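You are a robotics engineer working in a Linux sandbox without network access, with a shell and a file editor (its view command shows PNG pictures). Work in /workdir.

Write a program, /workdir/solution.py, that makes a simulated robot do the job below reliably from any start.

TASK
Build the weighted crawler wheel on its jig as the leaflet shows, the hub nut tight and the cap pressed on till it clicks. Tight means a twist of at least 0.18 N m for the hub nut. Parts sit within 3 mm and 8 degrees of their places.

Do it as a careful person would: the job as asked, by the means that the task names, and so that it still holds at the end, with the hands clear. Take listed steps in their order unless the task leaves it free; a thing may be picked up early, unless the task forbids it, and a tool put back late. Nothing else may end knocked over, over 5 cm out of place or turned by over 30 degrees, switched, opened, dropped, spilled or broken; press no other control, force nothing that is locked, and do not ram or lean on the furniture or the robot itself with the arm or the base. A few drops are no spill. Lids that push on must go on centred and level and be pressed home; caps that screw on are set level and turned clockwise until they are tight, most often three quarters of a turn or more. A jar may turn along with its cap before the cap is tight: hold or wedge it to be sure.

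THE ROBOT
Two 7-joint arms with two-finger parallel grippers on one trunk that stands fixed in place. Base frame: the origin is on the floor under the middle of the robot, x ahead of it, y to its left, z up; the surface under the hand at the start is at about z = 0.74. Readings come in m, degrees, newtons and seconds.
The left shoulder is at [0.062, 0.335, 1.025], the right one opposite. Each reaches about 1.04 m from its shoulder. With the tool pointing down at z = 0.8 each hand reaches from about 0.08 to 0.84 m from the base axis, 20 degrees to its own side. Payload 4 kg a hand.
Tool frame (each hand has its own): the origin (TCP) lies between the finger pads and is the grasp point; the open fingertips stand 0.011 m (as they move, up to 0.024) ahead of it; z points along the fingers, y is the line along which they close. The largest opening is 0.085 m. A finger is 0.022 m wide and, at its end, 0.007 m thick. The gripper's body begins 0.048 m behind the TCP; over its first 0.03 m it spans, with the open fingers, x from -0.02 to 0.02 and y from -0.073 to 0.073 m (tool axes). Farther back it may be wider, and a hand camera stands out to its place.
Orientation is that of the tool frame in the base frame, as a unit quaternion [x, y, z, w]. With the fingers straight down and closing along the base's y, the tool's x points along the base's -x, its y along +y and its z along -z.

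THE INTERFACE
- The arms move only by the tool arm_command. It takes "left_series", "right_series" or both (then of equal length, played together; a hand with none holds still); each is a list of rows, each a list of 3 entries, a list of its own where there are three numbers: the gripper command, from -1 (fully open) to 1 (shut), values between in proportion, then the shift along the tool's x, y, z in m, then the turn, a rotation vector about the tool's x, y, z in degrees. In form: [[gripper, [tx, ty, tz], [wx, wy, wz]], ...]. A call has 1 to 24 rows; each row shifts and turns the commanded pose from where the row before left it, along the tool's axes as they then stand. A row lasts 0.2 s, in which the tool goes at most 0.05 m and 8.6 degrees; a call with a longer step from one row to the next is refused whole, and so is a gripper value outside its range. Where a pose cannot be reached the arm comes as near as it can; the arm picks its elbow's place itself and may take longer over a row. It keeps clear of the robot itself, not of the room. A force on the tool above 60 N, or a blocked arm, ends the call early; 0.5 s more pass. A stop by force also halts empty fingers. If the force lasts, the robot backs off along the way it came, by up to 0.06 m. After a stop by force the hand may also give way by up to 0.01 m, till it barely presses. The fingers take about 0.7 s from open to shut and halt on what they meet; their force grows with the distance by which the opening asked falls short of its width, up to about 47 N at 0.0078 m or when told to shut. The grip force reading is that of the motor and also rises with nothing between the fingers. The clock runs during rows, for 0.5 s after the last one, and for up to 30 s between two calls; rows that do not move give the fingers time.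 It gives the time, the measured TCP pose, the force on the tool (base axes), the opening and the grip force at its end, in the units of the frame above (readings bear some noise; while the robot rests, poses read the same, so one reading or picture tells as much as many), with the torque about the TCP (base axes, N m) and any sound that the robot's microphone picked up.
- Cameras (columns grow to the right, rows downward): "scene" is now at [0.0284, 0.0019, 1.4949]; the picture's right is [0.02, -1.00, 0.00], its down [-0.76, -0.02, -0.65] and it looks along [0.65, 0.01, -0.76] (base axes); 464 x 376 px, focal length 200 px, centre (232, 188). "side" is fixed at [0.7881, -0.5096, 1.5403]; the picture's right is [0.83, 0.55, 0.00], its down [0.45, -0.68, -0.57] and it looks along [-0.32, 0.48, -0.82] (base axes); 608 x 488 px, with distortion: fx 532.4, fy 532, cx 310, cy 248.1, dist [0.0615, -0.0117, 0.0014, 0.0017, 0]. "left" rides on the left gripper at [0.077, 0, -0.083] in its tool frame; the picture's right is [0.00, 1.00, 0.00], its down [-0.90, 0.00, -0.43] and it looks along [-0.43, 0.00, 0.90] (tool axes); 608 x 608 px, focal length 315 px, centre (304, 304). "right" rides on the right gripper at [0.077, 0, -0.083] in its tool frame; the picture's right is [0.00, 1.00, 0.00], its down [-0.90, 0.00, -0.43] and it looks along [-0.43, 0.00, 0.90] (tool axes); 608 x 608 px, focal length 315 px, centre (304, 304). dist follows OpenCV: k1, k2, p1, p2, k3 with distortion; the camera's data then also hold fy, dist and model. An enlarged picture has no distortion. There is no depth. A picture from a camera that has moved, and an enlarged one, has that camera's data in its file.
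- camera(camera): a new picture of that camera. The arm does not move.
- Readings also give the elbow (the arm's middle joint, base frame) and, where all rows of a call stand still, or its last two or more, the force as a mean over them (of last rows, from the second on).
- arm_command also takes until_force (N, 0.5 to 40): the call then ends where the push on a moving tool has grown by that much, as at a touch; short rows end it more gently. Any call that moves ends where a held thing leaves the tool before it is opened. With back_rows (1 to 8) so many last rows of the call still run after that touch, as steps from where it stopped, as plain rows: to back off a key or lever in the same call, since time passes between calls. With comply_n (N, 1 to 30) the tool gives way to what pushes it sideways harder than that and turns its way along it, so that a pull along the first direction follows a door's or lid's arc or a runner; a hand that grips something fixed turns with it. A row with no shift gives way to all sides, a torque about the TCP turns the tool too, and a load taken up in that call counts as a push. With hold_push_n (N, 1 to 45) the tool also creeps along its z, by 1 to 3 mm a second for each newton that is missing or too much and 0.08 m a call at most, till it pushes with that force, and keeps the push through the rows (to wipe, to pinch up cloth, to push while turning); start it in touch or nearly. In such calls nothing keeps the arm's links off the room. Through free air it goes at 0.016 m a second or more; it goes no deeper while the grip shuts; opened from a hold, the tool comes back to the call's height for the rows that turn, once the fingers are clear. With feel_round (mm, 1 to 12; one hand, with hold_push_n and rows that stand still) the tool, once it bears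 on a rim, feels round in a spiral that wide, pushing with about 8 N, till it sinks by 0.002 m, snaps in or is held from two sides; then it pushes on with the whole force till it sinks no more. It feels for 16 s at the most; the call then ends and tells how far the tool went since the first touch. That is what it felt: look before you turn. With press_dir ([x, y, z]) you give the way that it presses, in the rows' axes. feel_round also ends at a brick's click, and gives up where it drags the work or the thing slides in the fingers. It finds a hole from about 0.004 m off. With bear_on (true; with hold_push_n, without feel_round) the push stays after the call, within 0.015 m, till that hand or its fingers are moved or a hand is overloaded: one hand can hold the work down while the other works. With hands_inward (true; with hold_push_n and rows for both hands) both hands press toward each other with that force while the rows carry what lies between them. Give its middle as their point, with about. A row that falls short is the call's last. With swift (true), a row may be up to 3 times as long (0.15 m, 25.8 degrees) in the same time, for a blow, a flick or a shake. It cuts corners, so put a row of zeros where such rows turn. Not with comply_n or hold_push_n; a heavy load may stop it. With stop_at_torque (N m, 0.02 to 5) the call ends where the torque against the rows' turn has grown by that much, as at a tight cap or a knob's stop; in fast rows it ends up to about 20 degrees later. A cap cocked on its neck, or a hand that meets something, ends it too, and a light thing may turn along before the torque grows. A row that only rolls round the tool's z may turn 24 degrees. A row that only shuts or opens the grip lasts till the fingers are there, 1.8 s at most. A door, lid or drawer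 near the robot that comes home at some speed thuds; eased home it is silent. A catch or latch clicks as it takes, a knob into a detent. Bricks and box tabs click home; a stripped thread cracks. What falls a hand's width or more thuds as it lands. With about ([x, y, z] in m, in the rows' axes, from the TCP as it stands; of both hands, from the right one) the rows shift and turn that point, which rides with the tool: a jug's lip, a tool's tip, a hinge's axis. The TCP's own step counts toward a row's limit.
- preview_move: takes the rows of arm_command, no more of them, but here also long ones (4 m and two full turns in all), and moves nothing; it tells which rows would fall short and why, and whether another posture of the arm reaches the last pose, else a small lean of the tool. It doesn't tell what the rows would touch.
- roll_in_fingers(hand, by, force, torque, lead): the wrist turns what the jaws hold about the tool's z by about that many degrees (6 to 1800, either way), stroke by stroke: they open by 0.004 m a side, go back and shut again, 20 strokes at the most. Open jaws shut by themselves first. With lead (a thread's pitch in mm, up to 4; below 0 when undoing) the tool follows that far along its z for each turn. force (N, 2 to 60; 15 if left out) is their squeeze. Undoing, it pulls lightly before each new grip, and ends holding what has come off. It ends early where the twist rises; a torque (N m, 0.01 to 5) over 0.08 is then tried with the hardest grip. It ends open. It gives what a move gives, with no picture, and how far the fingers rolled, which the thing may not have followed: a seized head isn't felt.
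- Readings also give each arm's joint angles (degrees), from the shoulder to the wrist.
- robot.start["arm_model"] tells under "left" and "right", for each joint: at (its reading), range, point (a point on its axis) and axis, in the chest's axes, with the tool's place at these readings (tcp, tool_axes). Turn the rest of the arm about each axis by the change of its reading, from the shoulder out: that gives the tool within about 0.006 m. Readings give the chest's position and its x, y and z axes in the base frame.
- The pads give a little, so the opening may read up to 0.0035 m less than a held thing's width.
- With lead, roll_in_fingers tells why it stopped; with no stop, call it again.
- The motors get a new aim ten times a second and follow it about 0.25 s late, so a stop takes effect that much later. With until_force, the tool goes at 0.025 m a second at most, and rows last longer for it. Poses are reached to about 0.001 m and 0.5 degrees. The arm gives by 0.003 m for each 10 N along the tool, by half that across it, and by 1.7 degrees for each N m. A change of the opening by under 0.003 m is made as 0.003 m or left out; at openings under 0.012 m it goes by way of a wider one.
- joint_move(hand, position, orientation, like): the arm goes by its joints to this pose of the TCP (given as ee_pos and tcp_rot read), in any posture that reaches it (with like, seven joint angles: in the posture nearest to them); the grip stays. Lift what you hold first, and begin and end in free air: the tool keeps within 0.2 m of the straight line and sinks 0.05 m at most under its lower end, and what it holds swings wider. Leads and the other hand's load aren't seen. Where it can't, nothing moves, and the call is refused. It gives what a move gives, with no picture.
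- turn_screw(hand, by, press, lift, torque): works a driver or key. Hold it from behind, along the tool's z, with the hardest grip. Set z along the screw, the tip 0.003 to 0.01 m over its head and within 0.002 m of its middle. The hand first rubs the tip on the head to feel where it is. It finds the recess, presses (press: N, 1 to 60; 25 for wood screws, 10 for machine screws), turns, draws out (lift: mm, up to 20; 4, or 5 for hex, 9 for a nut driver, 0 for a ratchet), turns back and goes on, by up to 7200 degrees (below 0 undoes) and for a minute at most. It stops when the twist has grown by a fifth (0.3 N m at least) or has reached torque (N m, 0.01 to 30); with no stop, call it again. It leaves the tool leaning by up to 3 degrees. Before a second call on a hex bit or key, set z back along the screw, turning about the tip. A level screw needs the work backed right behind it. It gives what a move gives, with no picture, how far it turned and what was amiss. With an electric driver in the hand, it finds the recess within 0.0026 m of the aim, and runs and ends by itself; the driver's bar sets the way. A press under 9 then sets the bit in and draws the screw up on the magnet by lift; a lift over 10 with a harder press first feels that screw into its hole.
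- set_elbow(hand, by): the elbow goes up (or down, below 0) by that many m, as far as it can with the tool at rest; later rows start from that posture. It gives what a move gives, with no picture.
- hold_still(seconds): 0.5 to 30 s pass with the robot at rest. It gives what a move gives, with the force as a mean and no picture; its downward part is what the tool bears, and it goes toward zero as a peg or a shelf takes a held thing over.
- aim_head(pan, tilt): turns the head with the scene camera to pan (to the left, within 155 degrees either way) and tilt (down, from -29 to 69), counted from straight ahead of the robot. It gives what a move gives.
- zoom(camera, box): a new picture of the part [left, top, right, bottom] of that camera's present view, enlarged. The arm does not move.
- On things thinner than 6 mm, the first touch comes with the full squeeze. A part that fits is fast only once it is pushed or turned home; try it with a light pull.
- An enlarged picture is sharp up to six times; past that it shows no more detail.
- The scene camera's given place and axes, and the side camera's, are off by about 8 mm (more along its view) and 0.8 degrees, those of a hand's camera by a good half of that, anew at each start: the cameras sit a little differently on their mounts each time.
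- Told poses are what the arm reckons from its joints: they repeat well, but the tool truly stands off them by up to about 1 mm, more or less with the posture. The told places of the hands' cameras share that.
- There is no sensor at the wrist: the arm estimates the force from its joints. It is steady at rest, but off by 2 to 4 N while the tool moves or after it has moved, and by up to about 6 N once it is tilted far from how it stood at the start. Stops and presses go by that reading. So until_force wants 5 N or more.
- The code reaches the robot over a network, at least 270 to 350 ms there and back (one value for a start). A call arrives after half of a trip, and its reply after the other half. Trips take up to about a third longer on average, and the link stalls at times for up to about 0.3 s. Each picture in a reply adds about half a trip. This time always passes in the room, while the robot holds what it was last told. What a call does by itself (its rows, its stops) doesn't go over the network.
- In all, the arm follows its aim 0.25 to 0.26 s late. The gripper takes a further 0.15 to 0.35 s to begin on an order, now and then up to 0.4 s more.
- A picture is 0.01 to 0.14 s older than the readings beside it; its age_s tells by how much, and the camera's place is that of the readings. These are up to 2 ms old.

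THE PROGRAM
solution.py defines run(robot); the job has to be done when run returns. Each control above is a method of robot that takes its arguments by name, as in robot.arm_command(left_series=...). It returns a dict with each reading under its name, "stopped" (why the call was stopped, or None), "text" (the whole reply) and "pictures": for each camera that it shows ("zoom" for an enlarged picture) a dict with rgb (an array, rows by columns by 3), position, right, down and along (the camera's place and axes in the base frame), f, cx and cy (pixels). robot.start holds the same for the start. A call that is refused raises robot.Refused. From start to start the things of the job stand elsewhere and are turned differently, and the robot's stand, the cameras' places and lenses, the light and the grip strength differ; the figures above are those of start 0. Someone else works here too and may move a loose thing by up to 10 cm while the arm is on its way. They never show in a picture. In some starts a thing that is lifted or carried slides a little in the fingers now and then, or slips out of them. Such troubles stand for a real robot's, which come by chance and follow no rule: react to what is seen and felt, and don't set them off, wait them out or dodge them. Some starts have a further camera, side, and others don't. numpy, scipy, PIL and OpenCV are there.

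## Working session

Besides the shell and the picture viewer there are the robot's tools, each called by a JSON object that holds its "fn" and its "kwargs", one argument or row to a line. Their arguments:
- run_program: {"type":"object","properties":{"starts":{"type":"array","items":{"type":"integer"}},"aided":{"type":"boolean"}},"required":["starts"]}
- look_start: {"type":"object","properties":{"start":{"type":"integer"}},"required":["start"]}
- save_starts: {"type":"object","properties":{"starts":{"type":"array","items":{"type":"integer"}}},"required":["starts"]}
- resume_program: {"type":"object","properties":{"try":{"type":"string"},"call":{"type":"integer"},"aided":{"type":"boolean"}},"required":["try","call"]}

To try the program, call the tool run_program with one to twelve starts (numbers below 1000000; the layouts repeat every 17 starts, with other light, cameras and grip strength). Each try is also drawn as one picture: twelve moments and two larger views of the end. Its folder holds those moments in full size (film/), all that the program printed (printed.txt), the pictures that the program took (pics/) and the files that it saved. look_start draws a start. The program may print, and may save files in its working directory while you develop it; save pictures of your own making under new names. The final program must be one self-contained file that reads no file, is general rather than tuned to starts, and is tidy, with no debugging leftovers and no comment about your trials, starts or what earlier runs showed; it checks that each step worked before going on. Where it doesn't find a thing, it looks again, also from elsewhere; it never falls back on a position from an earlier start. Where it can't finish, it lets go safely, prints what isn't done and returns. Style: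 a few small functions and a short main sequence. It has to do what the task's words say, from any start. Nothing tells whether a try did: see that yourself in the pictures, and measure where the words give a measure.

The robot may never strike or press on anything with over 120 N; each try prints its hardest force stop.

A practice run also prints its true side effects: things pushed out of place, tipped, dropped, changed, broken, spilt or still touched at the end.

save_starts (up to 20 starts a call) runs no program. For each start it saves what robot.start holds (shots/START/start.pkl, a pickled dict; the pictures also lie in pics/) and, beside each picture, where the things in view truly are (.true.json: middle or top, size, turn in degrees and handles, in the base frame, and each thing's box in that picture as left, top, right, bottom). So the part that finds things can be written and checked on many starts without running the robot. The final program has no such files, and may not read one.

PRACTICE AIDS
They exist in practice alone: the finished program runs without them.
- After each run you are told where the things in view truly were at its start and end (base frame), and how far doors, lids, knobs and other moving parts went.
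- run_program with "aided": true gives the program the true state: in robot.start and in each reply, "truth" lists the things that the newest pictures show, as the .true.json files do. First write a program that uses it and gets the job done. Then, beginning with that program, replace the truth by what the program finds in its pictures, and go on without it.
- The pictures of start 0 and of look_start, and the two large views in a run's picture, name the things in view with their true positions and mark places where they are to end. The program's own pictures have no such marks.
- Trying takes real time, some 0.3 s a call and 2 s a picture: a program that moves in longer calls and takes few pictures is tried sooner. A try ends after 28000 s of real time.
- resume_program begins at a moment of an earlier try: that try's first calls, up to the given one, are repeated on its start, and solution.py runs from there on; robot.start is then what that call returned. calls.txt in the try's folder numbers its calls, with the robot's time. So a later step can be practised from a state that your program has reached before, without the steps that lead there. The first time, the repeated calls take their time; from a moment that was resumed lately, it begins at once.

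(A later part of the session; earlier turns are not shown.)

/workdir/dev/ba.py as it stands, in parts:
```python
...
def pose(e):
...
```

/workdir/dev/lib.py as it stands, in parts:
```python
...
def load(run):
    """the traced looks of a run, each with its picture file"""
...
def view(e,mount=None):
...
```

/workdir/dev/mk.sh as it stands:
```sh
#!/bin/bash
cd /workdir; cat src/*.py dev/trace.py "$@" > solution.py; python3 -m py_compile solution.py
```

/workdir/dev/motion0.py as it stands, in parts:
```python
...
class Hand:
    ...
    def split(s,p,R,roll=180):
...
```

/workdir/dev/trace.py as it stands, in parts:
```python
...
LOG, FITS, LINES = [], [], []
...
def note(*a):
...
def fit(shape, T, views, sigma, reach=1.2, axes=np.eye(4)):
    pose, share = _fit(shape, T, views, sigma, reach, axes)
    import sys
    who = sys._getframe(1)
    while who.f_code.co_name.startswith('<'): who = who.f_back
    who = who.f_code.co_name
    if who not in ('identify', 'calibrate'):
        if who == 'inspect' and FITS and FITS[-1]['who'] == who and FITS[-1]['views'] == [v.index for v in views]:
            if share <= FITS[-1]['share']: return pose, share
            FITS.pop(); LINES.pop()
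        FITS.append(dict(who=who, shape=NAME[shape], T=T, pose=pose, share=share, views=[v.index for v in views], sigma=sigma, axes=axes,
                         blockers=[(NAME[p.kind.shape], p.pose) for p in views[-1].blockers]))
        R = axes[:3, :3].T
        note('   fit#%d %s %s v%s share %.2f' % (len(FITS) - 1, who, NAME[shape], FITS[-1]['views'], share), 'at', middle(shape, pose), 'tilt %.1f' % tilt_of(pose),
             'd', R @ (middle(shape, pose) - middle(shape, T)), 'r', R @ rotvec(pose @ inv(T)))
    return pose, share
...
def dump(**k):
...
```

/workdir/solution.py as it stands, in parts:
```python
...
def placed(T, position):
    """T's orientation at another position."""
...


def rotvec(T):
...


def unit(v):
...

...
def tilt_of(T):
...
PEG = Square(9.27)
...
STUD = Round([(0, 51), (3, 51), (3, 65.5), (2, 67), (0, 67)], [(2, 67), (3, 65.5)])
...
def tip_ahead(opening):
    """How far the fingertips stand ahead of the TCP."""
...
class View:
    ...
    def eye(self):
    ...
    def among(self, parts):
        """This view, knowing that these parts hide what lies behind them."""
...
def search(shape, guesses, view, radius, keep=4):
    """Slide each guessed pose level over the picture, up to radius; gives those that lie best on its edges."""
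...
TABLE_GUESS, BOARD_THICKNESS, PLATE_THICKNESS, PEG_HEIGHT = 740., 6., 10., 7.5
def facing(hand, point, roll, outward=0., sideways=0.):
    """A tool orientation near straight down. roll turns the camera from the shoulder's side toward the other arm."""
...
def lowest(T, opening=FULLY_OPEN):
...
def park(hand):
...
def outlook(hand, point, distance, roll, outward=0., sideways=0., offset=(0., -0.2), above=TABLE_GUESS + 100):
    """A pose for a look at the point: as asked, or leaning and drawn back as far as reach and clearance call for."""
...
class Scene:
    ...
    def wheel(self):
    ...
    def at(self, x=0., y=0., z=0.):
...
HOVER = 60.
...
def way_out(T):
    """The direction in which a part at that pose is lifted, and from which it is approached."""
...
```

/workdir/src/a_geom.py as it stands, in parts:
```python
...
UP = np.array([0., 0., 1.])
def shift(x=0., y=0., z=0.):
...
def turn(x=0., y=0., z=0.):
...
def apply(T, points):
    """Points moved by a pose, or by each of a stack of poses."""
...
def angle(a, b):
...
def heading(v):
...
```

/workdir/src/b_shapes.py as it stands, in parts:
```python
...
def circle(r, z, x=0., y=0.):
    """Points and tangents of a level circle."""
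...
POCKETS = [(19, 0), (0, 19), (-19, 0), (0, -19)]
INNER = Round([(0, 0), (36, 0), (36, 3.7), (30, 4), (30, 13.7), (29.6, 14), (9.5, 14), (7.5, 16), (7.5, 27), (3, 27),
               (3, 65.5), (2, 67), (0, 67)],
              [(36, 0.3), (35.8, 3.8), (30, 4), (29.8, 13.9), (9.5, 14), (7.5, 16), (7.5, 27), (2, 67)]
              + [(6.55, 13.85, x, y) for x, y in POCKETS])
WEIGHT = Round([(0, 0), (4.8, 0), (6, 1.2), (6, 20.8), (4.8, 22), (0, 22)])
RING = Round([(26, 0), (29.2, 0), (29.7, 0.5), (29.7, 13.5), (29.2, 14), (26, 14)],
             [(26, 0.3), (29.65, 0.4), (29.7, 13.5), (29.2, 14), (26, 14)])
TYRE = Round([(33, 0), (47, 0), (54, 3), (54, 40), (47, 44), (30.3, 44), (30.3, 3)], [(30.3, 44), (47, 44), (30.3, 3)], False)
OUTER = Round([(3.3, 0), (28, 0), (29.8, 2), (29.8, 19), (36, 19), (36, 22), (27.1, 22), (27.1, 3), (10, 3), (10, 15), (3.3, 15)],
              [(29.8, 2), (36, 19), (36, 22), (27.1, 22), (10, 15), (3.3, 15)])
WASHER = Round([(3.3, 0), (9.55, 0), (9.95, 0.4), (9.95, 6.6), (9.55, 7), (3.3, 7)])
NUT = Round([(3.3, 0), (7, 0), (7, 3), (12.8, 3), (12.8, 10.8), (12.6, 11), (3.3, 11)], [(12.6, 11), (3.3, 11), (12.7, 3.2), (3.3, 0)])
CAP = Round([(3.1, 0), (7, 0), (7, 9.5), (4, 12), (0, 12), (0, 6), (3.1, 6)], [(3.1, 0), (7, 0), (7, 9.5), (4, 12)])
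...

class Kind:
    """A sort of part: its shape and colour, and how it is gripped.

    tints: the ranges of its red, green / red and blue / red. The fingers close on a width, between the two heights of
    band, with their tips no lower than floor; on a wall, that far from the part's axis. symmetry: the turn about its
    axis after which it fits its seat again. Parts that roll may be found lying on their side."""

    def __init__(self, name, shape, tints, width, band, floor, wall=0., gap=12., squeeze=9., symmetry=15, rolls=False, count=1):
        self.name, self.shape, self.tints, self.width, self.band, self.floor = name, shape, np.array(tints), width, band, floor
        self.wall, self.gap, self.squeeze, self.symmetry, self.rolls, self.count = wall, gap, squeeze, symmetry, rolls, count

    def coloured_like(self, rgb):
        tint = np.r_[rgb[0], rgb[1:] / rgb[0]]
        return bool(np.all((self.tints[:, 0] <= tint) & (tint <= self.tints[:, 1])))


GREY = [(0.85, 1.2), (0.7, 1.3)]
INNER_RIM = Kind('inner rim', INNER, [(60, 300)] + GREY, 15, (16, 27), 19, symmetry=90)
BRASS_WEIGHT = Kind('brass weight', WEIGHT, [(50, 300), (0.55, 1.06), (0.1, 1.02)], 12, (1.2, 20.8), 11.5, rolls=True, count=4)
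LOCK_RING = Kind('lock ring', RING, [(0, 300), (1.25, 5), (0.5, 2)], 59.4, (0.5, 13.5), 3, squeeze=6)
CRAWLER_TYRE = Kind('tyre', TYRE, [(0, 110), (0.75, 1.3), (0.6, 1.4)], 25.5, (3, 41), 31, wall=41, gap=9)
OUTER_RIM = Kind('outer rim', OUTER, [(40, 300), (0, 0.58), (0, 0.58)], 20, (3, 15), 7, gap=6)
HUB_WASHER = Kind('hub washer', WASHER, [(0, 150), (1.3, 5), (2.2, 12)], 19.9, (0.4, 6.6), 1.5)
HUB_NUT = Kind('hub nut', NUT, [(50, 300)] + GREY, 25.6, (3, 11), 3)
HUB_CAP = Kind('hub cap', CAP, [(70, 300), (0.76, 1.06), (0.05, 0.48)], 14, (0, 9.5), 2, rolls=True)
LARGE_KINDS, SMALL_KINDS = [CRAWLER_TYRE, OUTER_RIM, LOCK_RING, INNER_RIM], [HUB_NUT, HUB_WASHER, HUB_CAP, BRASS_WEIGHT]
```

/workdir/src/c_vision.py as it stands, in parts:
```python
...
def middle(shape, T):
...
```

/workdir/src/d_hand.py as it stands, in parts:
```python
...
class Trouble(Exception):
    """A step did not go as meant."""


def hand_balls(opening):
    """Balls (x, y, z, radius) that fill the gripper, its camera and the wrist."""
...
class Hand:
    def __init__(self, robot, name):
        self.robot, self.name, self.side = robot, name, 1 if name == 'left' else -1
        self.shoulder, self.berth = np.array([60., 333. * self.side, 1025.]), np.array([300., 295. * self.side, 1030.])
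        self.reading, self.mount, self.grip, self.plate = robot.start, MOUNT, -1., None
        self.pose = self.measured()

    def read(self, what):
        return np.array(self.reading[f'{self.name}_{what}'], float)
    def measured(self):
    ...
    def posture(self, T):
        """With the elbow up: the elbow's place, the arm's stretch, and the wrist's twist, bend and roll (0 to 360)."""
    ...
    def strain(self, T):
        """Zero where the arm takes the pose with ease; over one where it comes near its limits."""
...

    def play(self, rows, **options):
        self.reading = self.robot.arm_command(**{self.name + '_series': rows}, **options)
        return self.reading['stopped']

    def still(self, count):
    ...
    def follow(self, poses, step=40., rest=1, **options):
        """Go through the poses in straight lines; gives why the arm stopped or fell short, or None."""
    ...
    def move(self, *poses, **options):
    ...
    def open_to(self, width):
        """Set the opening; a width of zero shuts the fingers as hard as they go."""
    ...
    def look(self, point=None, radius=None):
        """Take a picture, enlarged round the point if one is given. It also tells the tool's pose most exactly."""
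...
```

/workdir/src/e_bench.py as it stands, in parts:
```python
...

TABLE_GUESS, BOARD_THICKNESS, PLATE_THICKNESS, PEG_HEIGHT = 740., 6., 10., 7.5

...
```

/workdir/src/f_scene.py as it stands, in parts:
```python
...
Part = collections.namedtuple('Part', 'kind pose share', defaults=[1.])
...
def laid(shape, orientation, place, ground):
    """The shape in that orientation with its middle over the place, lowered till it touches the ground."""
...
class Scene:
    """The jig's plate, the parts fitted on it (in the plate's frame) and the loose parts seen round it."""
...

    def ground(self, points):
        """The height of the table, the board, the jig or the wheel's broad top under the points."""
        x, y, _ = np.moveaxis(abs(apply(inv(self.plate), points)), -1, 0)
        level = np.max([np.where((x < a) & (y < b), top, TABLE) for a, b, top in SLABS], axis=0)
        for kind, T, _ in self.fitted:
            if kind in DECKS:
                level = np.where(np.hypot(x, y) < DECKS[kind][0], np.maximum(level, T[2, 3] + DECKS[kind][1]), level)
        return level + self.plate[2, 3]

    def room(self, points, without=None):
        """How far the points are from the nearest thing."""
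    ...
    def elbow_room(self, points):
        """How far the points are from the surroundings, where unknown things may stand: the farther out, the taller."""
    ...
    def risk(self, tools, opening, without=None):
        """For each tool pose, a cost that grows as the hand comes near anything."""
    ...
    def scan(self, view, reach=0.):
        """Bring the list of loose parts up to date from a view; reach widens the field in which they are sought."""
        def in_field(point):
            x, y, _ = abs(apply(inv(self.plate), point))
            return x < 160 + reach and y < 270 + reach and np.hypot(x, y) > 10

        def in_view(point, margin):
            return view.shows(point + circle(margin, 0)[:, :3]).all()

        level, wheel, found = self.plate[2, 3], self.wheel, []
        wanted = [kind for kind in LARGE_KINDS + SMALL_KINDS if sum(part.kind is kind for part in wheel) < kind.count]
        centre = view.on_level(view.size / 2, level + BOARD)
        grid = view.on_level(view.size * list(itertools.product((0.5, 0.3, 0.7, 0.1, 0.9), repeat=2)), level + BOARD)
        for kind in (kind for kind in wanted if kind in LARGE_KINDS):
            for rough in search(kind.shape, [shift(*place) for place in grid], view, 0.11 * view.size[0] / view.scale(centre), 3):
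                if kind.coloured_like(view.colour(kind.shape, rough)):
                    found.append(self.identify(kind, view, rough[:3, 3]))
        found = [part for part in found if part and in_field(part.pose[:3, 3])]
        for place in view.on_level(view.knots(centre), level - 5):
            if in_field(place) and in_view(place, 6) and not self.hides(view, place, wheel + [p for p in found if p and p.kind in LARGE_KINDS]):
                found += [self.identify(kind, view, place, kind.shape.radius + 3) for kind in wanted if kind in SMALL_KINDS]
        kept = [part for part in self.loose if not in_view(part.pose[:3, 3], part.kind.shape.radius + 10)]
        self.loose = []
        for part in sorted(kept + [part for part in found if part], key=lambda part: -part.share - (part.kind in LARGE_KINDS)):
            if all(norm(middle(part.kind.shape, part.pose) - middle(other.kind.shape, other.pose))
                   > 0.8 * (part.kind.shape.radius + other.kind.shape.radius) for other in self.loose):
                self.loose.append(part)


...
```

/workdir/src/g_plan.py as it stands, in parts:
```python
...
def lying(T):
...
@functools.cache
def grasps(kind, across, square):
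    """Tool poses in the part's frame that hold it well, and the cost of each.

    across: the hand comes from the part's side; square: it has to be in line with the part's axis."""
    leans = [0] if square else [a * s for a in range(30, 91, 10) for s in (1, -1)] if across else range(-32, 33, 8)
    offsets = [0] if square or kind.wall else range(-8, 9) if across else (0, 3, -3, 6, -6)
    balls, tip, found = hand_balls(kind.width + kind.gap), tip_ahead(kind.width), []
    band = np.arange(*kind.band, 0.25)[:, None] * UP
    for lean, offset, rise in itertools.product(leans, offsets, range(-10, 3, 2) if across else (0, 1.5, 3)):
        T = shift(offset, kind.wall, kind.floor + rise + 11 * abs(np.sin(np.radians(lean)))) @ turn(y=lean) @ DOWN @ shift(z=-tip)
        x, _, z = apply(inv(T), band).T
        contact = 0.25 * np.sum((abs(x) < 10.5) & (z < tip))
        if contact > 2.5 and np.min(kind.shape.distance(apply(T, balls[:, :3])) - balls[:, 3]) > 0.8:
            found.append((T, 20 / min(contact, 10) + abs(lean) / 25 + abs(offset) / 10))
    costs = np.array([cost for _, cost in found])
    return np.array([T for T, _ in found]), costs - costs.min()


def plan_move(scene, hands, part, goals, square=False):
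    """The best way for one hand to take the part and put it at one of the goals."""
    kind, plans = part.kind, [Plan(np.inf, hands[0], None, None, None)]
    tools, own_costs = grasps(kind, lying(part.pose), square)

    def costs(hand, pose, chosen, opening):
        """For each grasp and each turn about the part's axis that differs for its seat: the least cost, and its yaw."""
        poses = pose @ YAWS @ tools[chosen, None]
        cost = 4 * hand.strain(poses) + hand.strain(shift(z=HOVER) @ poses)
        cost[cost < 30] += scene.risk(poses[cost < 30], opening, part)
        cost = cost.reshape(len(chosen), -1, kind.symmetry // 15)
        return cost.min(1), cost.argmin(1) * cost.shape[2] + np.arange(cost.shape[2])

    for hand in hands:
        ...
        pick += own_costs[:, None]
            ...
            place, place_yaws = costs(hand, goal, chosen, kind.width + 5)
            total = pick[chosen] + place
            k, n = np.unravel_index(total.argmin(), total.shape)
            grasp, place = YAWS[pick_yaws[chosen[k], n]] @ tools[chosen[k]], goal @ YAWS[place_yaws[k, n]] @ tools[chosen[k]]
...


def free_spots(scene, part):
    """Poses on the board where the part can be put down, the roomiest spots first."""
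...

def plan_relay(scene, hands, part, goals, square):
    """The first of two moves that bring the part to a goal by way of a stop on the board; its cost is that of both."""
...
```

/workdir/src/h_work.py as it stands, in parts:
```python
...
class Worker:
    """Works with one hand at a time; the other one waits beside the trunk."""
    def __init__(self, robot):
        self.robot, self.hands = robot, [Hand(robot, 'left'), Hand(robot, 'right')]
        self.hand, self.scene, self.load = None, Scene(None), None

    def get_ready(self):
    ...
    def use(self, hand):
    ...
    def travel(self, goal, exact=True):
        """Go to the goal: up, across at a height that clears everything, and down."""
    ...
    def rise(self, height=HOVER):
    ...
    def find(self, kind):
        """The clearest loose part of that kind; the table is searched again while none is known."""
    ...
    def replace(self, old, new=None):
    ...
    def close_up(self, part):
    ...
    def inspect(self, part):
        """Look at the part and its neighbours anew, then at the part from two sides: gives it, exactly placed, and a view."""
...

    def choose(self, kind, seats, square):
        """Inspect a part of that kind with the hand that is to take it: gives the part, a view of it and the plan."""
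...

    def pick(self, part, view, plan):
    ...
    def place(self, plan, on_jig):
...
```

View /tmp/m.png

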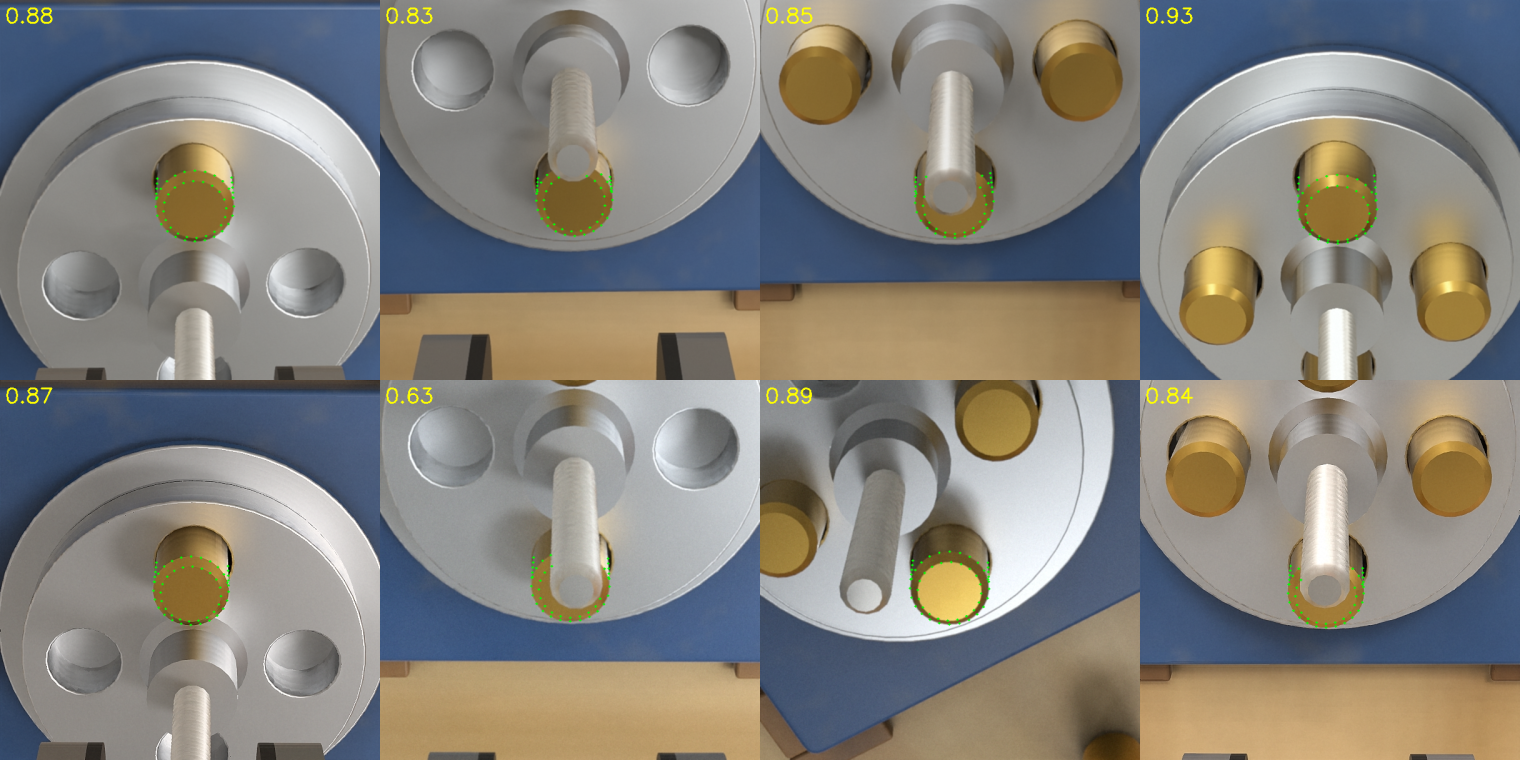

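```bash
cd /workdir && cp -r src /tmp/src_009 && python3 - <<'E'
import re
def sub(f,a,b):
    s=open(f).read(); assert s.count(a)==1,(f,a,s.count(a)); open(f,'w').write(s.replace(a,b))
sub('src/e_bench.py','740., 6., 10., 7.5','740., 6., 10., 8.')
f='src/b_shapes.py'
s=open(f).read(); s=s[:s.index('class Kind:')]+'''class Kind:
    """A sort of part: its shape and colour, its seats on the jig, and how it is gripped.

    tints: the ranges of its red, green / red and blue / red. level: how high over the jig's plate it comes to rest.
    The fingers close on a width, between the two heights of band, with their tips no lower than floor; on a wall, that
    far from the part's axis. symmetry: the turn about its axis after which it fits its seat again. Parts that roll may
    be found lying on their side."""

    def __init__(self, name, shape, tints, level, width, band, floor, wall=0., gap=12., squeeze=9., symmetry=15, rolls=False, places=((0, 0),)):
        self.name, self.shape, self.tints, self.width, self.band, self.floor = name, shape, np.array(tints), width, band, floor
        self.wall, self.gap, self.squeeze, self.symmetry, self.rolls = wall, gap, squeeze, symmetry, rolls
        self.seats = [shift(x, y, level) for x, y in places]

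    def coloured_like(self, rgb):
        tint = np.r_[rgb[0], rgb[1:] / rgb[0]]
        return bool(np.all((self.tints[:, 0] <= tint) & (tint <= self.tints[:, 1])))


GREY = [(0.85, 1.2), (0.7, 1.3)]
INNER_RIM = Kind('inner rim', INNER, [(60, 300)] + GREY, 0, 15, (16, 27), 19, symmetry=90)
BRASS_WEIGHT = Kind('brass weight', WEIGHT, [(50, 300), (0.55, 1.06), (0.1, 1.02)], 4, 12, (1.2, 20.8), 11.5, rolls=True, places=POCKETS)
LOCK_RING = Kind('lock ring', RING, [(0, 300), (1.25, 5), (0.5, 2)], 14, 59.4, (0.5, 13.5), 3, squeeze=6)
CRAWLER_TYRE = Kind('tyre', TYRE, [(0, 110), (0.75, 1.3), (0.6, 1.4)], 3, 25.5, (3, 41), 31, wall=41, gap=9)
OUTER_RIM = Kind('outer rim', OUTER, [(40, 300), (0, 0.58), (0, 0.58)], 28, 20, (3, 15), 7, gap=6)
HUB_WASHER = Kind('hub washer', WASHER, [(0, 150), (1.3, 5), (2.2, 12)], 43, 19.9, (0.4, 6.6), 1.5)
HUB_NUT = Kind('hub nut', NUT, [(50, 300)] + GREY, 55.5, 25.6, (3, 11), 3)
HUB_CAP = Kind('hub cap', CAP, [(70, 300), (0.76, 1.06), (0.05, 0.48)], 63, 14, (0, 9.5), 2, rolls=True)
LARGE_KINDS, SMALL_KINDS = [CRAWLER_TYRE, OUTER_RIM, LOCK_RING, INNER_RIM], [HUB_NUT, HUB_WASHER, HUB_CAP, BRASS_WEIGHT]
NUT_HOME, CAP_HOME = 50., 62.
'''
open(f,'w').write(s)
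f='src/f_scene.py'
sub(f,"if sum(part.kind is kind for part in wheel) < kind.count]","if self.free_seats(kind)]")
sub(f,"    def ground(self, points):","""    def free_seats(self, kind):
        taken = [part.pose[:2, 3] for part in self.fitted if part.kind is kind]
        return [self.plate @ seat for seat in kind.seats if all(norm(seat[:2, 3] - place) > 10 for place in taken)]

    def ground(self, points):""")
f='src/g_plan.py'
s=open(f).read()
s=s.replace('def grasps(kind, across, square):','def grasps(kind, across):').replace('''cost of each.

    across: the hand comes from the part's side; square: it has to be in line with the part's axis."""''','''cost of each; across: the hand comes from its side."""''')
s=s.replace('[0] if square else [a * s','[a * s').replace('[0] if square or kind.wall','[0] if kind.wall')
s=s.replace('def plan_move(scene, hands, part, goals, square=False):','def plan_move(scene, hands, part, goals):').replace('lying(part.pose), square)','lying(part.pose))')
s=s.replace("total = pick[chosen] + place\n","total = pick[chosen] + place + (goal[2, 3] - goals[0][2, 3]) / 2\n")
s=s[:s.index('def plan_relay')]+'''def plan_next(scene, hands, part):
    """The part's next move: to its seat, or upright onto the board if it lies; by way of a stop where that is easier."""
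    goals, spots = scene.free_seats(part.kind), free_spots(scene, part)
    stops = [shift(*spot) for spot in spots]
    if lying(part.pose):
        goals = [shift(z=drop) @ stop for stop in stops for drop in (0, 4, 8)]
        stops = [laid(part.kind.shape, turn(z=a) @ turn(y=90), spots[0], scene.ground) for a in range(0, 360, 45)]
    plans = [plan_move(scene, hands, part, goals)]
    later = Scene(scene.plate, scene.fitted, [other for other in scene.loose if other is not part])
    for stop in stops if plans[0].cost > 8 else []:
        first = plan_move(scene, hands, part, [stop])
        plans.append(first._replace(cost=first.cost + plan_move(later, hands, part._replace(pose=stop), goals).cost + 1))
    return min(plans, key=lambda plan: plan.cost)
'''
open(f,'w').write(s)
E
cat > dev/plantest.py <<'E'
exec(open('/workdir/dev/lib.py').read())
import time
KIND={k.shape:k for k in LARGE_KINDS+SMALL_KINDS}
class R: start=pickle.load(open('/workdir/shots/0/start.pkl','rb'))
hands=[Hand(R,'left'),Hand(R,'right')]
def desc(pl,part):
    T=part.pose@pl.grasp; A=pl.grasp
    return '%s c%.1f lean%d/%d/%d st%d/%d roll%d/%d'%(pl.hand.name[0],pl.cost,angle(A[:3,2],-UP),angle(T[:3,2],-UP),angle(pl.place[:3,2],-UP),pl.hand.posture(T)[1],pl.hand.posture(pl.place)[1],pl.hand.posture(T)[4],pl.hand.posture(pl.place)[4])
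for run in sys.argv[1:]:
    run=os.path.basename(run); n=int(run.split('start')[1]); d=load(run)
    c=f'/tmp/scene{n}.pkl'; sc=Scene(d['left'][1]@shift(z=-8)); K={k.name:k for k in KIND.values()}
    if os.path.exists(c): sc.loose=[Part(K[a],b,s) for a,b,s in pickle.load(open(c,'rb'))]
    else:
        for e in d['log']:
            if e['tag']=='survey': sc.scan(view(e))
        pickle.dump([(p.kind.name,p.pose,p.share) for p in sc.loose],open(c,'wb'))
    out=[]; t0=time.time()
    for kind in [INNER_RIM]+[BRASS_WEIGHT]*4+[LOCK_RING,CRAWLER_TYRE,OUTER_RIM,HUB_WASHER,HUB_NUT,HUB_CAP]:
        part=max((p for p in sc.loose if p.kind is kind),key=lambda p:p.share)
        if not lying(part.pose) and len(np.unique(sc.ground(part.pose[:3,3]+circle(kind.shape.radius,0)[:,:3]).round()))==1:
            sc.loose=[p for p in sc.loose if p is not part]
            part=part._replace(pose=laid(kind.shape,turn(z=heading(part.pose[:,0])),part.pose[:3,3],sc.ground)); sc.loose.append(part)
        for k in range(5):
            t1=time.time(); pl=plan_next(sc,hands,part); g=inv(sc.plate)@pl.goal
            s=kind.name[-6:]+' '+desc(pl,part)+' at '+str(apply(inv(sc.plate),part.pose[:3,3]).round())+' axis '+str(part.pose[:3,2])+' -> '+str(g[:3,3].round())+' axis '+str(g[:3,2])+' %.0fs'%(time.time()-t1)
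            sc.loose=[p for p in sc.loose if p is not part]
            if pl.cost>4 or k or norm(g[:2,3])>30: out.append(s)
            if norm(g[:2,3])<30: break
            part=Part(kind,laid(kind.shape,pl.goal,pl.goal[:3,3],sc.ground)); sc.loose.append(part)
        sc.fitted.append(Part(kind,g))
    print(n,'%.0fs'%(time.time()-t0),'\n   '.join(out))
E
python3 dev/plantest.py runs/007_start17 & python3 dev/plantest.py runs/007_start23; wait
```

```text
17 13s weight l c22.0 lean89/15/0 st718/562 roll195/254 at [118.  65. -10.] axis [1.   0.01 0.01] -> [-78.  92.  -4.] axis [0.71 0.7  0.  ] 9s
   weight l c3.9 lean40/49/40 st668/601 roll42/226 at [-86.  84.  -4.] axis [0.71 0.71 0.  ] -> [-70. 100. -10.] axis [0. 0. 1.] 1s
   weight l c1.4 lean0/0/0 st562/691 roll59/213 at [-70. 100. -10.] axis [0. 0. 1.] -> [19. -0.  4.] axis [0. 0. 1.] 1s
   washer r c5.2 lean0/12/0 st462/638 roll194/47 at [-109. -242.  -14.] axis [-0.    0.21  0.98] -> [ 0. -0. 43.] axis [0. 0. 1.] 0s
23 22s ub cap r c21.8 lean89/14/15 st700/646 roll169/146 at [ 120. -132.   -9.] axis [ 1.   -0.02  0.  ] -> [-76. 125.  -3.] axis [ 1. -0.  0.] 8s
   ub cap l c8.9 lean59/30/59 st660/649 roll191/42 at [-82. 125.  -3.] axis [1. 0. 0.] -> [  0. 125.  -2.] axis [0. 0. 1.] 11s
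   ub cap l c3.8 lean0/0/0 st577/634 roll45/56 at [  0. 125. -10.] axis [0. 0. 1.] -> [ 0.  0. 63.] axis [0. 0. 1.] 0s
```

```bash
cd /workdir && cat > /tmp/t6.py <<'E'
exec(open('/workdir/dev/lib.py').read())
class R: start=pickle.load(open('/workdir/shots/0/start.pkl','rb'))
hands=[Hand(R,'left'),Hand(R,'right')]
K={k.name:k for k in LARGE_KINDS+SMALL_KINDS}
for n in 17,23:
    d=load(f'007_start{n}'); sc=Scene(d['left'][1]@shift(z=-8)); sc.loose=[Part(K[a],b,s) for a,b,s in pickle.load(open(f'/tmp/scene{n}.pkl','rb'))]
    part=[p for p in sc.loose if lying(p.pose)][0]; kind=part.kind
    print(sc.plate[:3,3],part.pose,middle(kind.shape,part.pose),part.share)
    pl=plan_next(sc,hands,part); h=pl.hand
    for T,o in ((part.pose@pl.grasp,kind.width+kind.gap),(pl.place,kind.width+5)):
        b=hand_balls(o); P=apply(T,b[:,:3]); room=sc.room(P,part)-b[:,3]; sp=sc.elbow_room(P)-b[:,3]
        print('strain',h.strain(T),h.strain(shift(z=60)@T),'risk',sc.risk(T[None],o,part),'room',room.min(),b[room.argmin()],'spare',sp.min(),b[sp.argmin()],h.posture(T)[1:])
    tools,c=grasps(kind,True); print(len(c),np.percentile(c,[0,25,50,75,100]))
E
python3 /tmp/t6.py
```

```text
[615.5  -43.46 755.23] [[  0.01  -0.01   1.   733.  ]
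 [  0.     1.     0.01  21.86]
 [ -1.     0.     0.01 745.04]
 [  0.     0.     0.     1.  ]] [744.    22.   745.14] 0.6317595389119898
strain 0.31121858603379937 1.1277343876101031 risk [10.11] room 1.2586444856269736 [-11.   -19.    24.13   0.  ] spare -23.295447781933042 [  80.    0. -100.   30.] (np.float64(718.6944362263649), np.float64(14.537694796406678), np.float64(74.38620781122088), np.float64(195.5907465075385))
strain 0.0 0.0 risk [0.44] room 6.0761402468521055 [-11.     8.5   24.42   0.  ] spare 116.96673616418695 [  0.   -44.12 -72.    21.  ] (np.float64(563.1962364743442), np.float64(1.1486648459015018e-14), np.float64(48.55043454979359), np.float64(164.73716775665326))
981 [0.   1.28 2.16 2.9  7.37]
[614.46  55.35 755.84] [[  0.     0.02   1.   735.02]
 [ -0.     1.    -0.02 -76.67]
 [ -1.    -0.     0.   747.07]
 [  0.     0.     0.     1.  ]] [741.02 -76.81 747.07] 0.45385643138162185
strain 0.0 0.0 risk [8.09] room 1.5296241735442209 [-11.    20.    24.01   0.  ] spare -19.108897450100343 [  80.    0. -100.   30.] (np.float64(700.0161962418895), np.float64(15.428129030150851), np.float64(69.49367687527443), np.float64(169.57088790364534))
strain 0.0 0.0 risk [0.43] room 6.1197306202609525 [-11.     9.5   24.36   0.  ] spare 89.83190538250764 [  0.    44.38 -72.    21.  ] (np.float64(554.0091220261356), np.float64(1.1219762775631184e-14), np.float64(47.30904744038297), np.float64(196.5349962071034))
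882 [0.   1.4  2.3  3.16 6.77]
```

```bash
cd /workdir && python3 - <<'E'
def sub(f,a,b):
    s=open(f).read(); assert s.count(a)==1,(f,a,s.count(a)); open(f,'w').write(s.replace(a,b))
f='src/g_plan.py'
sub(f,'''def grasps(kind, across):
    """Tool poses in the part's frame that hold it well, and the cost of each; across: the hand comes from its side."""
    leans = [a * s for a in range(30, 91, 10) for s in (1, -1)] if across else range(-32, 33, 8)
    offsets = [0] if kind.wall else range(-8, 9) if across else (0, 3, -3, 6, -6)
''','''def grasps(kind, slant):
    """Tool poses in the part's frame that hold it well, at about that slant to its axis, and the cost of each."""
    leans = sorted({side * (slant + lean) for side in (1, -1) for lean in range(-32, 33, 8)})
    offsets = [0] if kind.wall else range(-8, 9) if slant else (0, 3, -3, 6, -6)
''')
sub(f,'range(-10, 3, 2) if across else','range(-10, 3, 2) if slant else')
sub(f,'abs(lean) / 25','abs(abs(lean) - slant) / 25')
sub(f,'grasps(kind, lying(part.pose))','grasps(kind, 45 * int(lying(part.pose)) + 45 * int(lying(goals[0])))')
sub(f,'for drop in (0, 4, 8)]','for drop in (0, 3, 6, 9)]')
sub(f,'for stop in stops for drop','for stop in stops[:2] for drop')
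E
python3 dev/plantest.py runs/007_start17 & python3 dev/plantest.py runs/007_start23; wait
```

```text
17 17s weight l c6.7 lean105/16/16 st675/544 roll213/279 at [118.  65. -10.] axis [1.   0.01 0.01] -> [-78.  92.  -4.] axis [0.71 0.7  0.  ] 13s
   weight l c3.4 lean68/21/68 st598/709 roll232/64 at [-86.  84.  -4.] axis [0.71 0.71 0.  ] -> [   0. -200.  -10.] axis [0. 0. 1.] 1s
   weight r c1.4 lean0/0/0 st567/648 roll50/153 at [   0. -200.  -10.] axis [0. 0. 1.] -> [19. -0.  4.] axis [0. 0. 1.] 1s
   washer r c5.2 lean0/12/0 st462/638 roll194/47 at [-109. -242.  -14.] axis [-0.    0.21  0.98] -> [ 0. -0. 43.] axis [0. 0. 1.] 0s
23 30s ub cap l c12.9 lean114/24/24 st685/485 roll224/61 at [ 120. -132.   -9.] axis [ 1.   -0.02  0.  ] -> [-70. 131.  -3.] axis [-0. -1.  0.] 13s
   ub cap r c9.1 lean45/44/45 st564/486 roll300/220 at [-70. 137.  -3.] axis [-0. -1.  0.] -> [  35. -125.   -1.] axis [0. 0. 1.] 14s
   ub cap r c3.8 lean0/0/0 st648/689 roll50/55 at [  35. -125.  -10.] axis [0. 0. 1.] -> [ 0.  0. 63.] axis [0. 0. 1.] 0s
```

```bash
cd /workdir && python3 - <<'E'
def sub(f,a,b):
    s=open(f).read(); assert s.count(a)==1,(f,a,s.count(a)); open(f,'w').write(s.replace(a,b))
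f='src/d_hand.py'
sub(f,'''    """A step did not go as meant."""
''','''    """A step did not go as meant; it may be tried again."""


class Stuck(Exception):
    """The job cannot be finished."""
''')
sub(f,"        self.pose = self.measured()\n\n    def read","        self.pose, self.sounds = self.measured(), ''\n\n    def read")
sub(f,"**options)\n        return self.reading['stopped']","**options)\n        self.sounds += str(self.reading.get('heard') or '')\n        return self.reading['stopped']")
f='src/h_work.py'
s=open(f).read()
s=s[:s.index('    def choose(self')]+'''    def choose(self, kind):
        """Inspect a part of that kind with the hand that is to take it: gives the part, a view of it and the plan."""
        part = self.find(kind)
        plan = plan_next(self.scene, self.hands, part)
        for hands in self.hands, None:
            self.use(plan.hand)
            part, view = self.inspect(part)
            plan = plan_next(self.scene, hands or [self.hand], part)
            if plan.hand is self.hand:
                return part, view, plan

    def pick(self, part, view, plan):
        hand, kind = self.hand, part.kind
        hand.open_to(kind.width + kind.gap)
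        self.travel(shift(*HOVER * way_out(part.pose)) @ part.pose @ plan.grasp)
        pose, share = fit(kind.shape, part.pose, [view, self.close_up(part)], [1, 1, 0.5, 1.5, 1.5, 2])
        if share < 0.3:
            raise Trouble(f'the {kind.name} is not where it was')
        tool = pose @ plan.grasp
        hand.move(shift(*25 * way_out(pose)) @ tool, rest=0)
        hand.move(tool, step=5, until_force=12)
        hand.open_to(kind.width - kind.squeeze)
        self.load, self.origin = Part(kind, inv(plan.grasp)), pose
        if not self.holding():
            raise Trouble(f'the fingers missed the {kind.name}')
        self.replace(part)
        hand.move(shift(*20 * way_out(pose)) @ tool, step=10, rest=0)

    def holding(self):
        return self.load is not None and -3.5 < self.hand.opening - self.load.kind.width < 4

    def check_load(self):
        """Measure how the load sits in the fingers: as before, unless the picture shows that it slid."""
        hand, (kind, held, _) = self.hand, self.load
        if not self.holding():
            raise Trouble(f'the {kind.name} slipped out')
        view = hand.look(middle(kind.shape, hand.pose @ held), 1.2 * kind.shape.radius + 18)
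        before = hand.pose @ held
        pose, share = fit(kind.shape, before, [view], [0.3, 0.5, 0.2, 1, 1.5, 1], 1, hand.pose)
        pivot = shift(z=tip_ahead(kind.width) - 4)
        swung = [hand.pose @ pivot @ shift(z=z) @ turn(y=a) @ inv(pivot) @ held for z in (0, 3) for a in range(-18, 19, 6)]
        for guess in search(kind.shape, swung, view, 7, 3):
            other, better = fit(kind.shape, guess, [view], [2, 0.5, 2, 1, 4, 1], 1, hand.pose)
            if better > share + 0.15:
                pose, share = other, better - 0.14
        self.load = Part(kind, inv(hand.pose) @ pose, share)

    def check_jig(self):
        """How far the peg or the stud is from its known place, as the hand sees it in its present posture."""
        scene, kinds = self.scene, [part.kind for part in self.scene.fitted]
        if not kinds:
            shape, T, radius = PEG, scene.plate @ shift(z=PEG_HEIGHT), 22
        elif LOCK_RING in kinds:
            shape, T, radius = STUD, scene.plate, 22
        else:
            shape, T, radius = INNER, scene.plate, 50
        view = self.hand.look(middle(shape, T), radius)
        view.among(scene.wheel[1:] + [self.load._replace(pose=self.hand.pose @ self.load.pose)])
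        pose, share = max((fit(shape, guess, [view], [1, 1, 0.1, 0.05, 0.05, 0.3], 1) for guess in [T] + search(shape, [T], view, 3)),
                          key=lambda result: result[1])
        return shift(*(pose - T)[:3, 3]) if share > 0.4 else np.eye(4)

    def lower(self, goal):
        """Lower the load to the goal, or till it touches something; gives how far above the goal it stopped."""
        tool = goal @ inv(self.load.pose)
        self.hand.follow([shift(z=-1.5) @ tool], step=2.5, until_force=8)
        if not self.holding():
            raise Trouble(f'the {self.load.kind.name} slipped out')
        return (self.hand.measured() - tool)[2, 3]

    def set_down(self, goal):
        """Put the load down on the table."""
        self.travel(shift(z=30) @ goal @ inv(self.load.pose))
        self.check_load()
        self.hand.move(shift(z=8) @ goal @ inv(self.load.pose))
        self.lower(goal)
        self.scene.loose.append(Part(self.load.kind, goal))
        self.let_go()

    def insert(self, goal):
        """Line the load up with its seat by sight and lower it in, feeling for the way if it lands beside it."""
        hand, kind = self.hand, self.load.kind
        entry = 10 if kind in (INNER_RIM, BRASS_WEIGHT) else self.scene.at(z=INNER.height)[2] - goal[2, 3]
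        tool = goal @ inv(self.load.pose)
        aside = -(kind.shape.radius + 12 if kind in LARGE_KINDS else 0) * unit(tool[:3, 0] * [1, 1, 0])
        self.travel(shift(*aside + (entry + 35) * UP) @ tool, exact=False)
        self.check_load()
        goal = self.check_jig() @ goal
        self.travel(shift(z=entry + 14) @ goal @ inv(self.load.pose))
        self.check_load()
        hand.move(shift(z=entry + 3) @ goal @ inv(self.load.pose))
        gap = self.lower(goal)
        if gap > 2.5:
            hand.play(hand.still(3), hold_push_n=8, feel_round=4, press_dir=(-hand.pose[2, :3]).tolist())
            self.check_load()
            gap = self.lower(placed(goal, np.r_[(hand.pose @ self.load.pose)[:2, 3], goal[2, 3]]))
        if gap > 2.5:
            raise Trouble(f'the {kind.name} does not go into its seat')
        self.let_go()

    def let_go(self):
        hand = self.hand
        hand.open_to(hand.opening + 6)
        self.load = None
        self.rise(max(30, self.scene.at(z=85)[2] - lowest(hand.pose, hand.opening)))

    def examine(self, kind, goal):
        """How a part that should stand at the goal really stands, seen from two sides."""
        views, place = [], middle(kind.shape, goal)
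        for roll in sorted((55, 150), key=lambda roll: abs(roll - self.hand.posture(self.hand.pose)[4])):
            self.travel(outlook(self.hand, place, 150 + kind.shape.radius, roll, offset=(0, 0.15)), exact=False)
            views.append(self.close_up(Part(kind, goal)))
        guesses = [goal] + search(kind.shape, [shift(z=z) @ goal for z in (0, 3, 6, 10, 20)], views[1], 2, 3)
        return max((Part(kind, *fit(kind.shape, T, views, [1, 1, 2, 3, 3, 3], 1.2)) for T in guesses), key=lambda part: part.share)

    def move_part(self, kind):
        """Make the next move with a part of that kind; tells whether it is now in its seat."""
        part, view, plan = self.choose(kind)
        self.pick(part, view, plan)
        if norm((plan.goal - self.scene.plate)[:2, 3]) > 30:
            self.set_down(plan.goal)
            return False
        self.insert(plan.goal)
        seen = self.examine(kind, plan.goal)
        if not seated(seen, plan.goal):
            self.scene.loose += [seen] if seen.share > 0.35 else []
            raise Trouble(f'the {kind.name} does not sit in its seat')
        self.scene.fitted.append(Part(kind, inv(self.scene.plate) @ plan.goal))
        return True

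    def recover(self):
        """Get clear after a trouble; a part that is still held goes back to where it was taken from."""
        self.hand.look()
        if self.holding():
            try:
                self.set_down(self.origin)
                return
            except Trouble:
                if self.holding():
                    self.lower(shift(z=-10) @ placed(self.hand.pose @ self.load.pose, np.r_[(self.hand.pose @ self.load.pose)[:2, 3], self.origin[2, 3]]))
        self.let_go()

    def attempt(self, step, *arguments, tries=8):
        """Repeat a step till it tells that it is done."""
        for _ in range(tries):
            try:
                if step(*arguments):
                    return
            except Trouble as trouble:
                print(f'Trying again: {trouble}')
                self.recover()
        raise Stuck('it did not work in several tries')

    def over_stud(self, level, opening):
        """With the hand that reaches it best, the upright tool pose whose fingertips are round the stud at that level."""
        point = self.scene.at(z=level + tip_ahead(opening))
        self.use(min(self.hands, key=lambda hand: hand.strain(placed(facing(hand, point, 150), point)) - 0.1 * (hand is self.hand)))
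        point = self.scene.at(z=level + tip_ahead(opening))
        return placed(facing(self.hand, point, 150), point)

    def tighten_nut(self):
        """Run the nut down its thread, putting the hand back in line after every few strokes; tells whether it is tight."""
        tool = self.over_stud(NUT_HOME + 3, HUB_NUT.width)
        hand, home = self.hand, self.scene.plate @ shift(z=NUT_HOME)
        nut = self.examine(HUB_NUT, shift(z=2) @ home)
        tool = shift(*(middle(NUT, nut.pose) - home[:3, 3])[:2]) @ tool
        hand.open_to(HUB_NUT.width + 10)
        self.travel(shift(z=25) @ tool)
        for _ in range(12):
            hand.move(tool, step=5, until_force=12)
            hand.reading = self.robot.roll_in_fingers(hand=hand.name, by=420, force=20, torque=NUT_TORQUE, lead=1)
            stopped = hand.reading['stopped']
            hand.open_to(HUB_NUT.width + 10)
            hand.look(middle(NUT, home), 25)
            if stopped:
                break
        self.rise(35)
        return 'torque' in (stopped or '') and seated(self.examine(HUB_NUT, home), home, 1)

    def press_cap(self):
        """Press on the cap with the shut fingertips, harder and harder; tells whether it clicked home."""
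        tool = self.over_stud(CAP_HOME + CAP.height, 0)
        hand, home = self.hand, self.scene.plate @ shift(z=CAP_HOME)
        hand.open_to(1)
        self.travel(shift(z=20) @ tool)
        hand.follow([tool], step=2.5, until_force=6)
        for force in 15, 25, 35, 45:
            if not self.clicked():
                hand.play(hand.still(8), hold_push_n=force)
        hand.look()
        self.rise(30)
        hand.open_to(40)
        return seated(self.examine(HUB_CAP, home), home, 1) and self.clicked()

    def clicked(self):
        return any(word in hand.sounds for hand in self.hands for word in ('snap', 'click'))


def seated(part, goal, margin=2.):
    error = middle(part.kind.shape, part.pose) - middle(part.kind.shape, goal)
    return part.share > 0.3 and norm(error[:2]) < 3.5 and error[2] < margin and tilt_of(part.pose) < 5


NUT_TORQUE = 0.3
'''
s=s.replace("self.hand, self.scene, self.load = None, Scene(None), None","self.hand, self.scene, self.load, self.origin = None, Scene(None), None, None")
open(f,'w').write(s)
E
cat > src/i_main.py <<'E'


# ---------------------------------------------------------------- the job

STACK = [INNER_RIM] + [BRASS_WEIGHT] * 4 + [LOCK_RING, CRAWLER_TYRE, OUTER_RIM, HUB_WASHER, HUB_NUT]


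def run(robot):
    worker = Worker(robot)
    steps = [(f'fit the {kind.name}', worker.move_part, kind) for kind in STACK]
    steps += [('tighten the hub nut', worker.tighten_nut), ('fit the hub cap', worker.move_part, HUB_CAP), ('press the cap home', worker.press_cap)]
    try:
        worker.get_ready()
        while steps:
            worker.attempt(*steps[0][1:])
            steps.pop(0)
        print('The wheel is built.')
    except (Stuck, Trouble, robot.Refused) as problem:
        print(f'Stopped: {problem}. Not done: {", ".join(step[0] for step in steps)}.')
    worker.rise()
    park(worker.hand)
E
python3 - <<'E'
s=open('/workdir/dev/trace.py').read()
s=s.replace("""        if who == 'inspect' and FITS and FITS[-1]['who'] == who and""","""        if who in ('inspect', 'examine', 'check_jig') and FITS and FITS[-1]['who'] == who and""")
s=s.replace("""        FITS.append(dict(who=who""","""        if who == 'check_load' and FITS and FITS[-1]['views'] == [v.index for v in views] and share < FITS[-1]['share'] + 0.05: return pose, share
        FITS.append(dict(who=who""")
s+='''
_check_load = Worker.check_load
def _traced_check_load(self):
    before = self.load.pose
    _check_load(self)
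    sh = self.load.kind.shape; d = middle(sh, self.load.pose) - middle(sh, before); r = rotvec(self.load.pose @ inv(before))
    tr = [1000 * np.array(t['centre']) - middle(sh, self.hand.pose @ self.load.pose) for t in LOG[-1]['truth'] if 'centre' in t]
    tr = min(tr, key=norm, default=None)
    note('   LOAD', 'SLID' if norm(d) > 1.2 or norm(r) > 3 else '', d, r, 'true-est', None if tr is None else self.hand.pose[:3, :3].T @ tr)
Worker.check_load = _traced_check_load
_lower = Worker.lower
def _traced_lower(self, goal):
    g = _lower(self, goal); note('   GAP %.1f' % g, 'JAM' if g > 2.5 else ''); return g
Worker.lower = _traced_lower
class _Robot:
    def __init__(self, r): self.r = r
    def __getattr__(self, n): return getattr(self.r, n)
    def roll_in_fingers(self, **k):
        r = self.r.roll_in_fingers(**k); h = k['hand']
        note('     ROLL t=%.0f' % r['t'], r['stopped'], r.get('fingers rolled'), r.get('heard'), np.array(r[h + '_ee_pos']) * 1000, 'M', r[h + '_moment'], 'j7', r[h + '_joint angles'][6])
        return r
_run = run
def run(robot):
    try: _run(_Robot(robot))
    finally: dump()
'''
open('/workdir/dev/trace.py','w').write(s)
E
cat > dev/sum.sh <<'E'
#!/bin/bash
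for r in /workdir/runs/$1_*; do echo "== $(basename $r) $(tail -1 $r/trace.txt)"; grep -n "TROUBLE\|SLID\|JAM\|heard\|feel_round" $r/trace.txt | cut -c1-${2:-170}; done
E
chmod +x dev/sum.sh; dev/mk.sh; wc -l solution.py; grep -o '"centre": \[[^]]*\]' shots/0/pics/*scene.true.json | head -3; python3 -c "
import json;print(json.load(open('/workdir/shots/0/pics/000_scene.true.json'))['things'][:3])"
```

```text
1239 solution.py
"centre": [0.485, -0.041, 0.778]
"centre": [0.57, -0.19, 0.757]
"centre": [0.743, 0.02, 0.746]
[{'name': 'inner rim', 'centre': [0.485, -0.041, 0.778], 'size': [0.072, 0.072, 0.067], 'yaw': 40.0, 'tilt': 7, 'foot_top_z': [0.738, 0.817], 'box': [233, 211, 250, 226]}, {'name': 'brass weight', 'centre': [0.57, -0.19, 0.757], 'size': [0.012, 0.012, 0.022], 'yaw': 12.0, 'tilt': 0, 'foot_top_z': [0.746, 0.768]}, {'name': 'brass weight', 'centre': [0.743, 0.02, 0.746], 'size': [0.012, 0.012, 0.022], 'yaw': 90.0, 'tilt': 90, 'foot_top_z': [0.737, 0.754]}]
```

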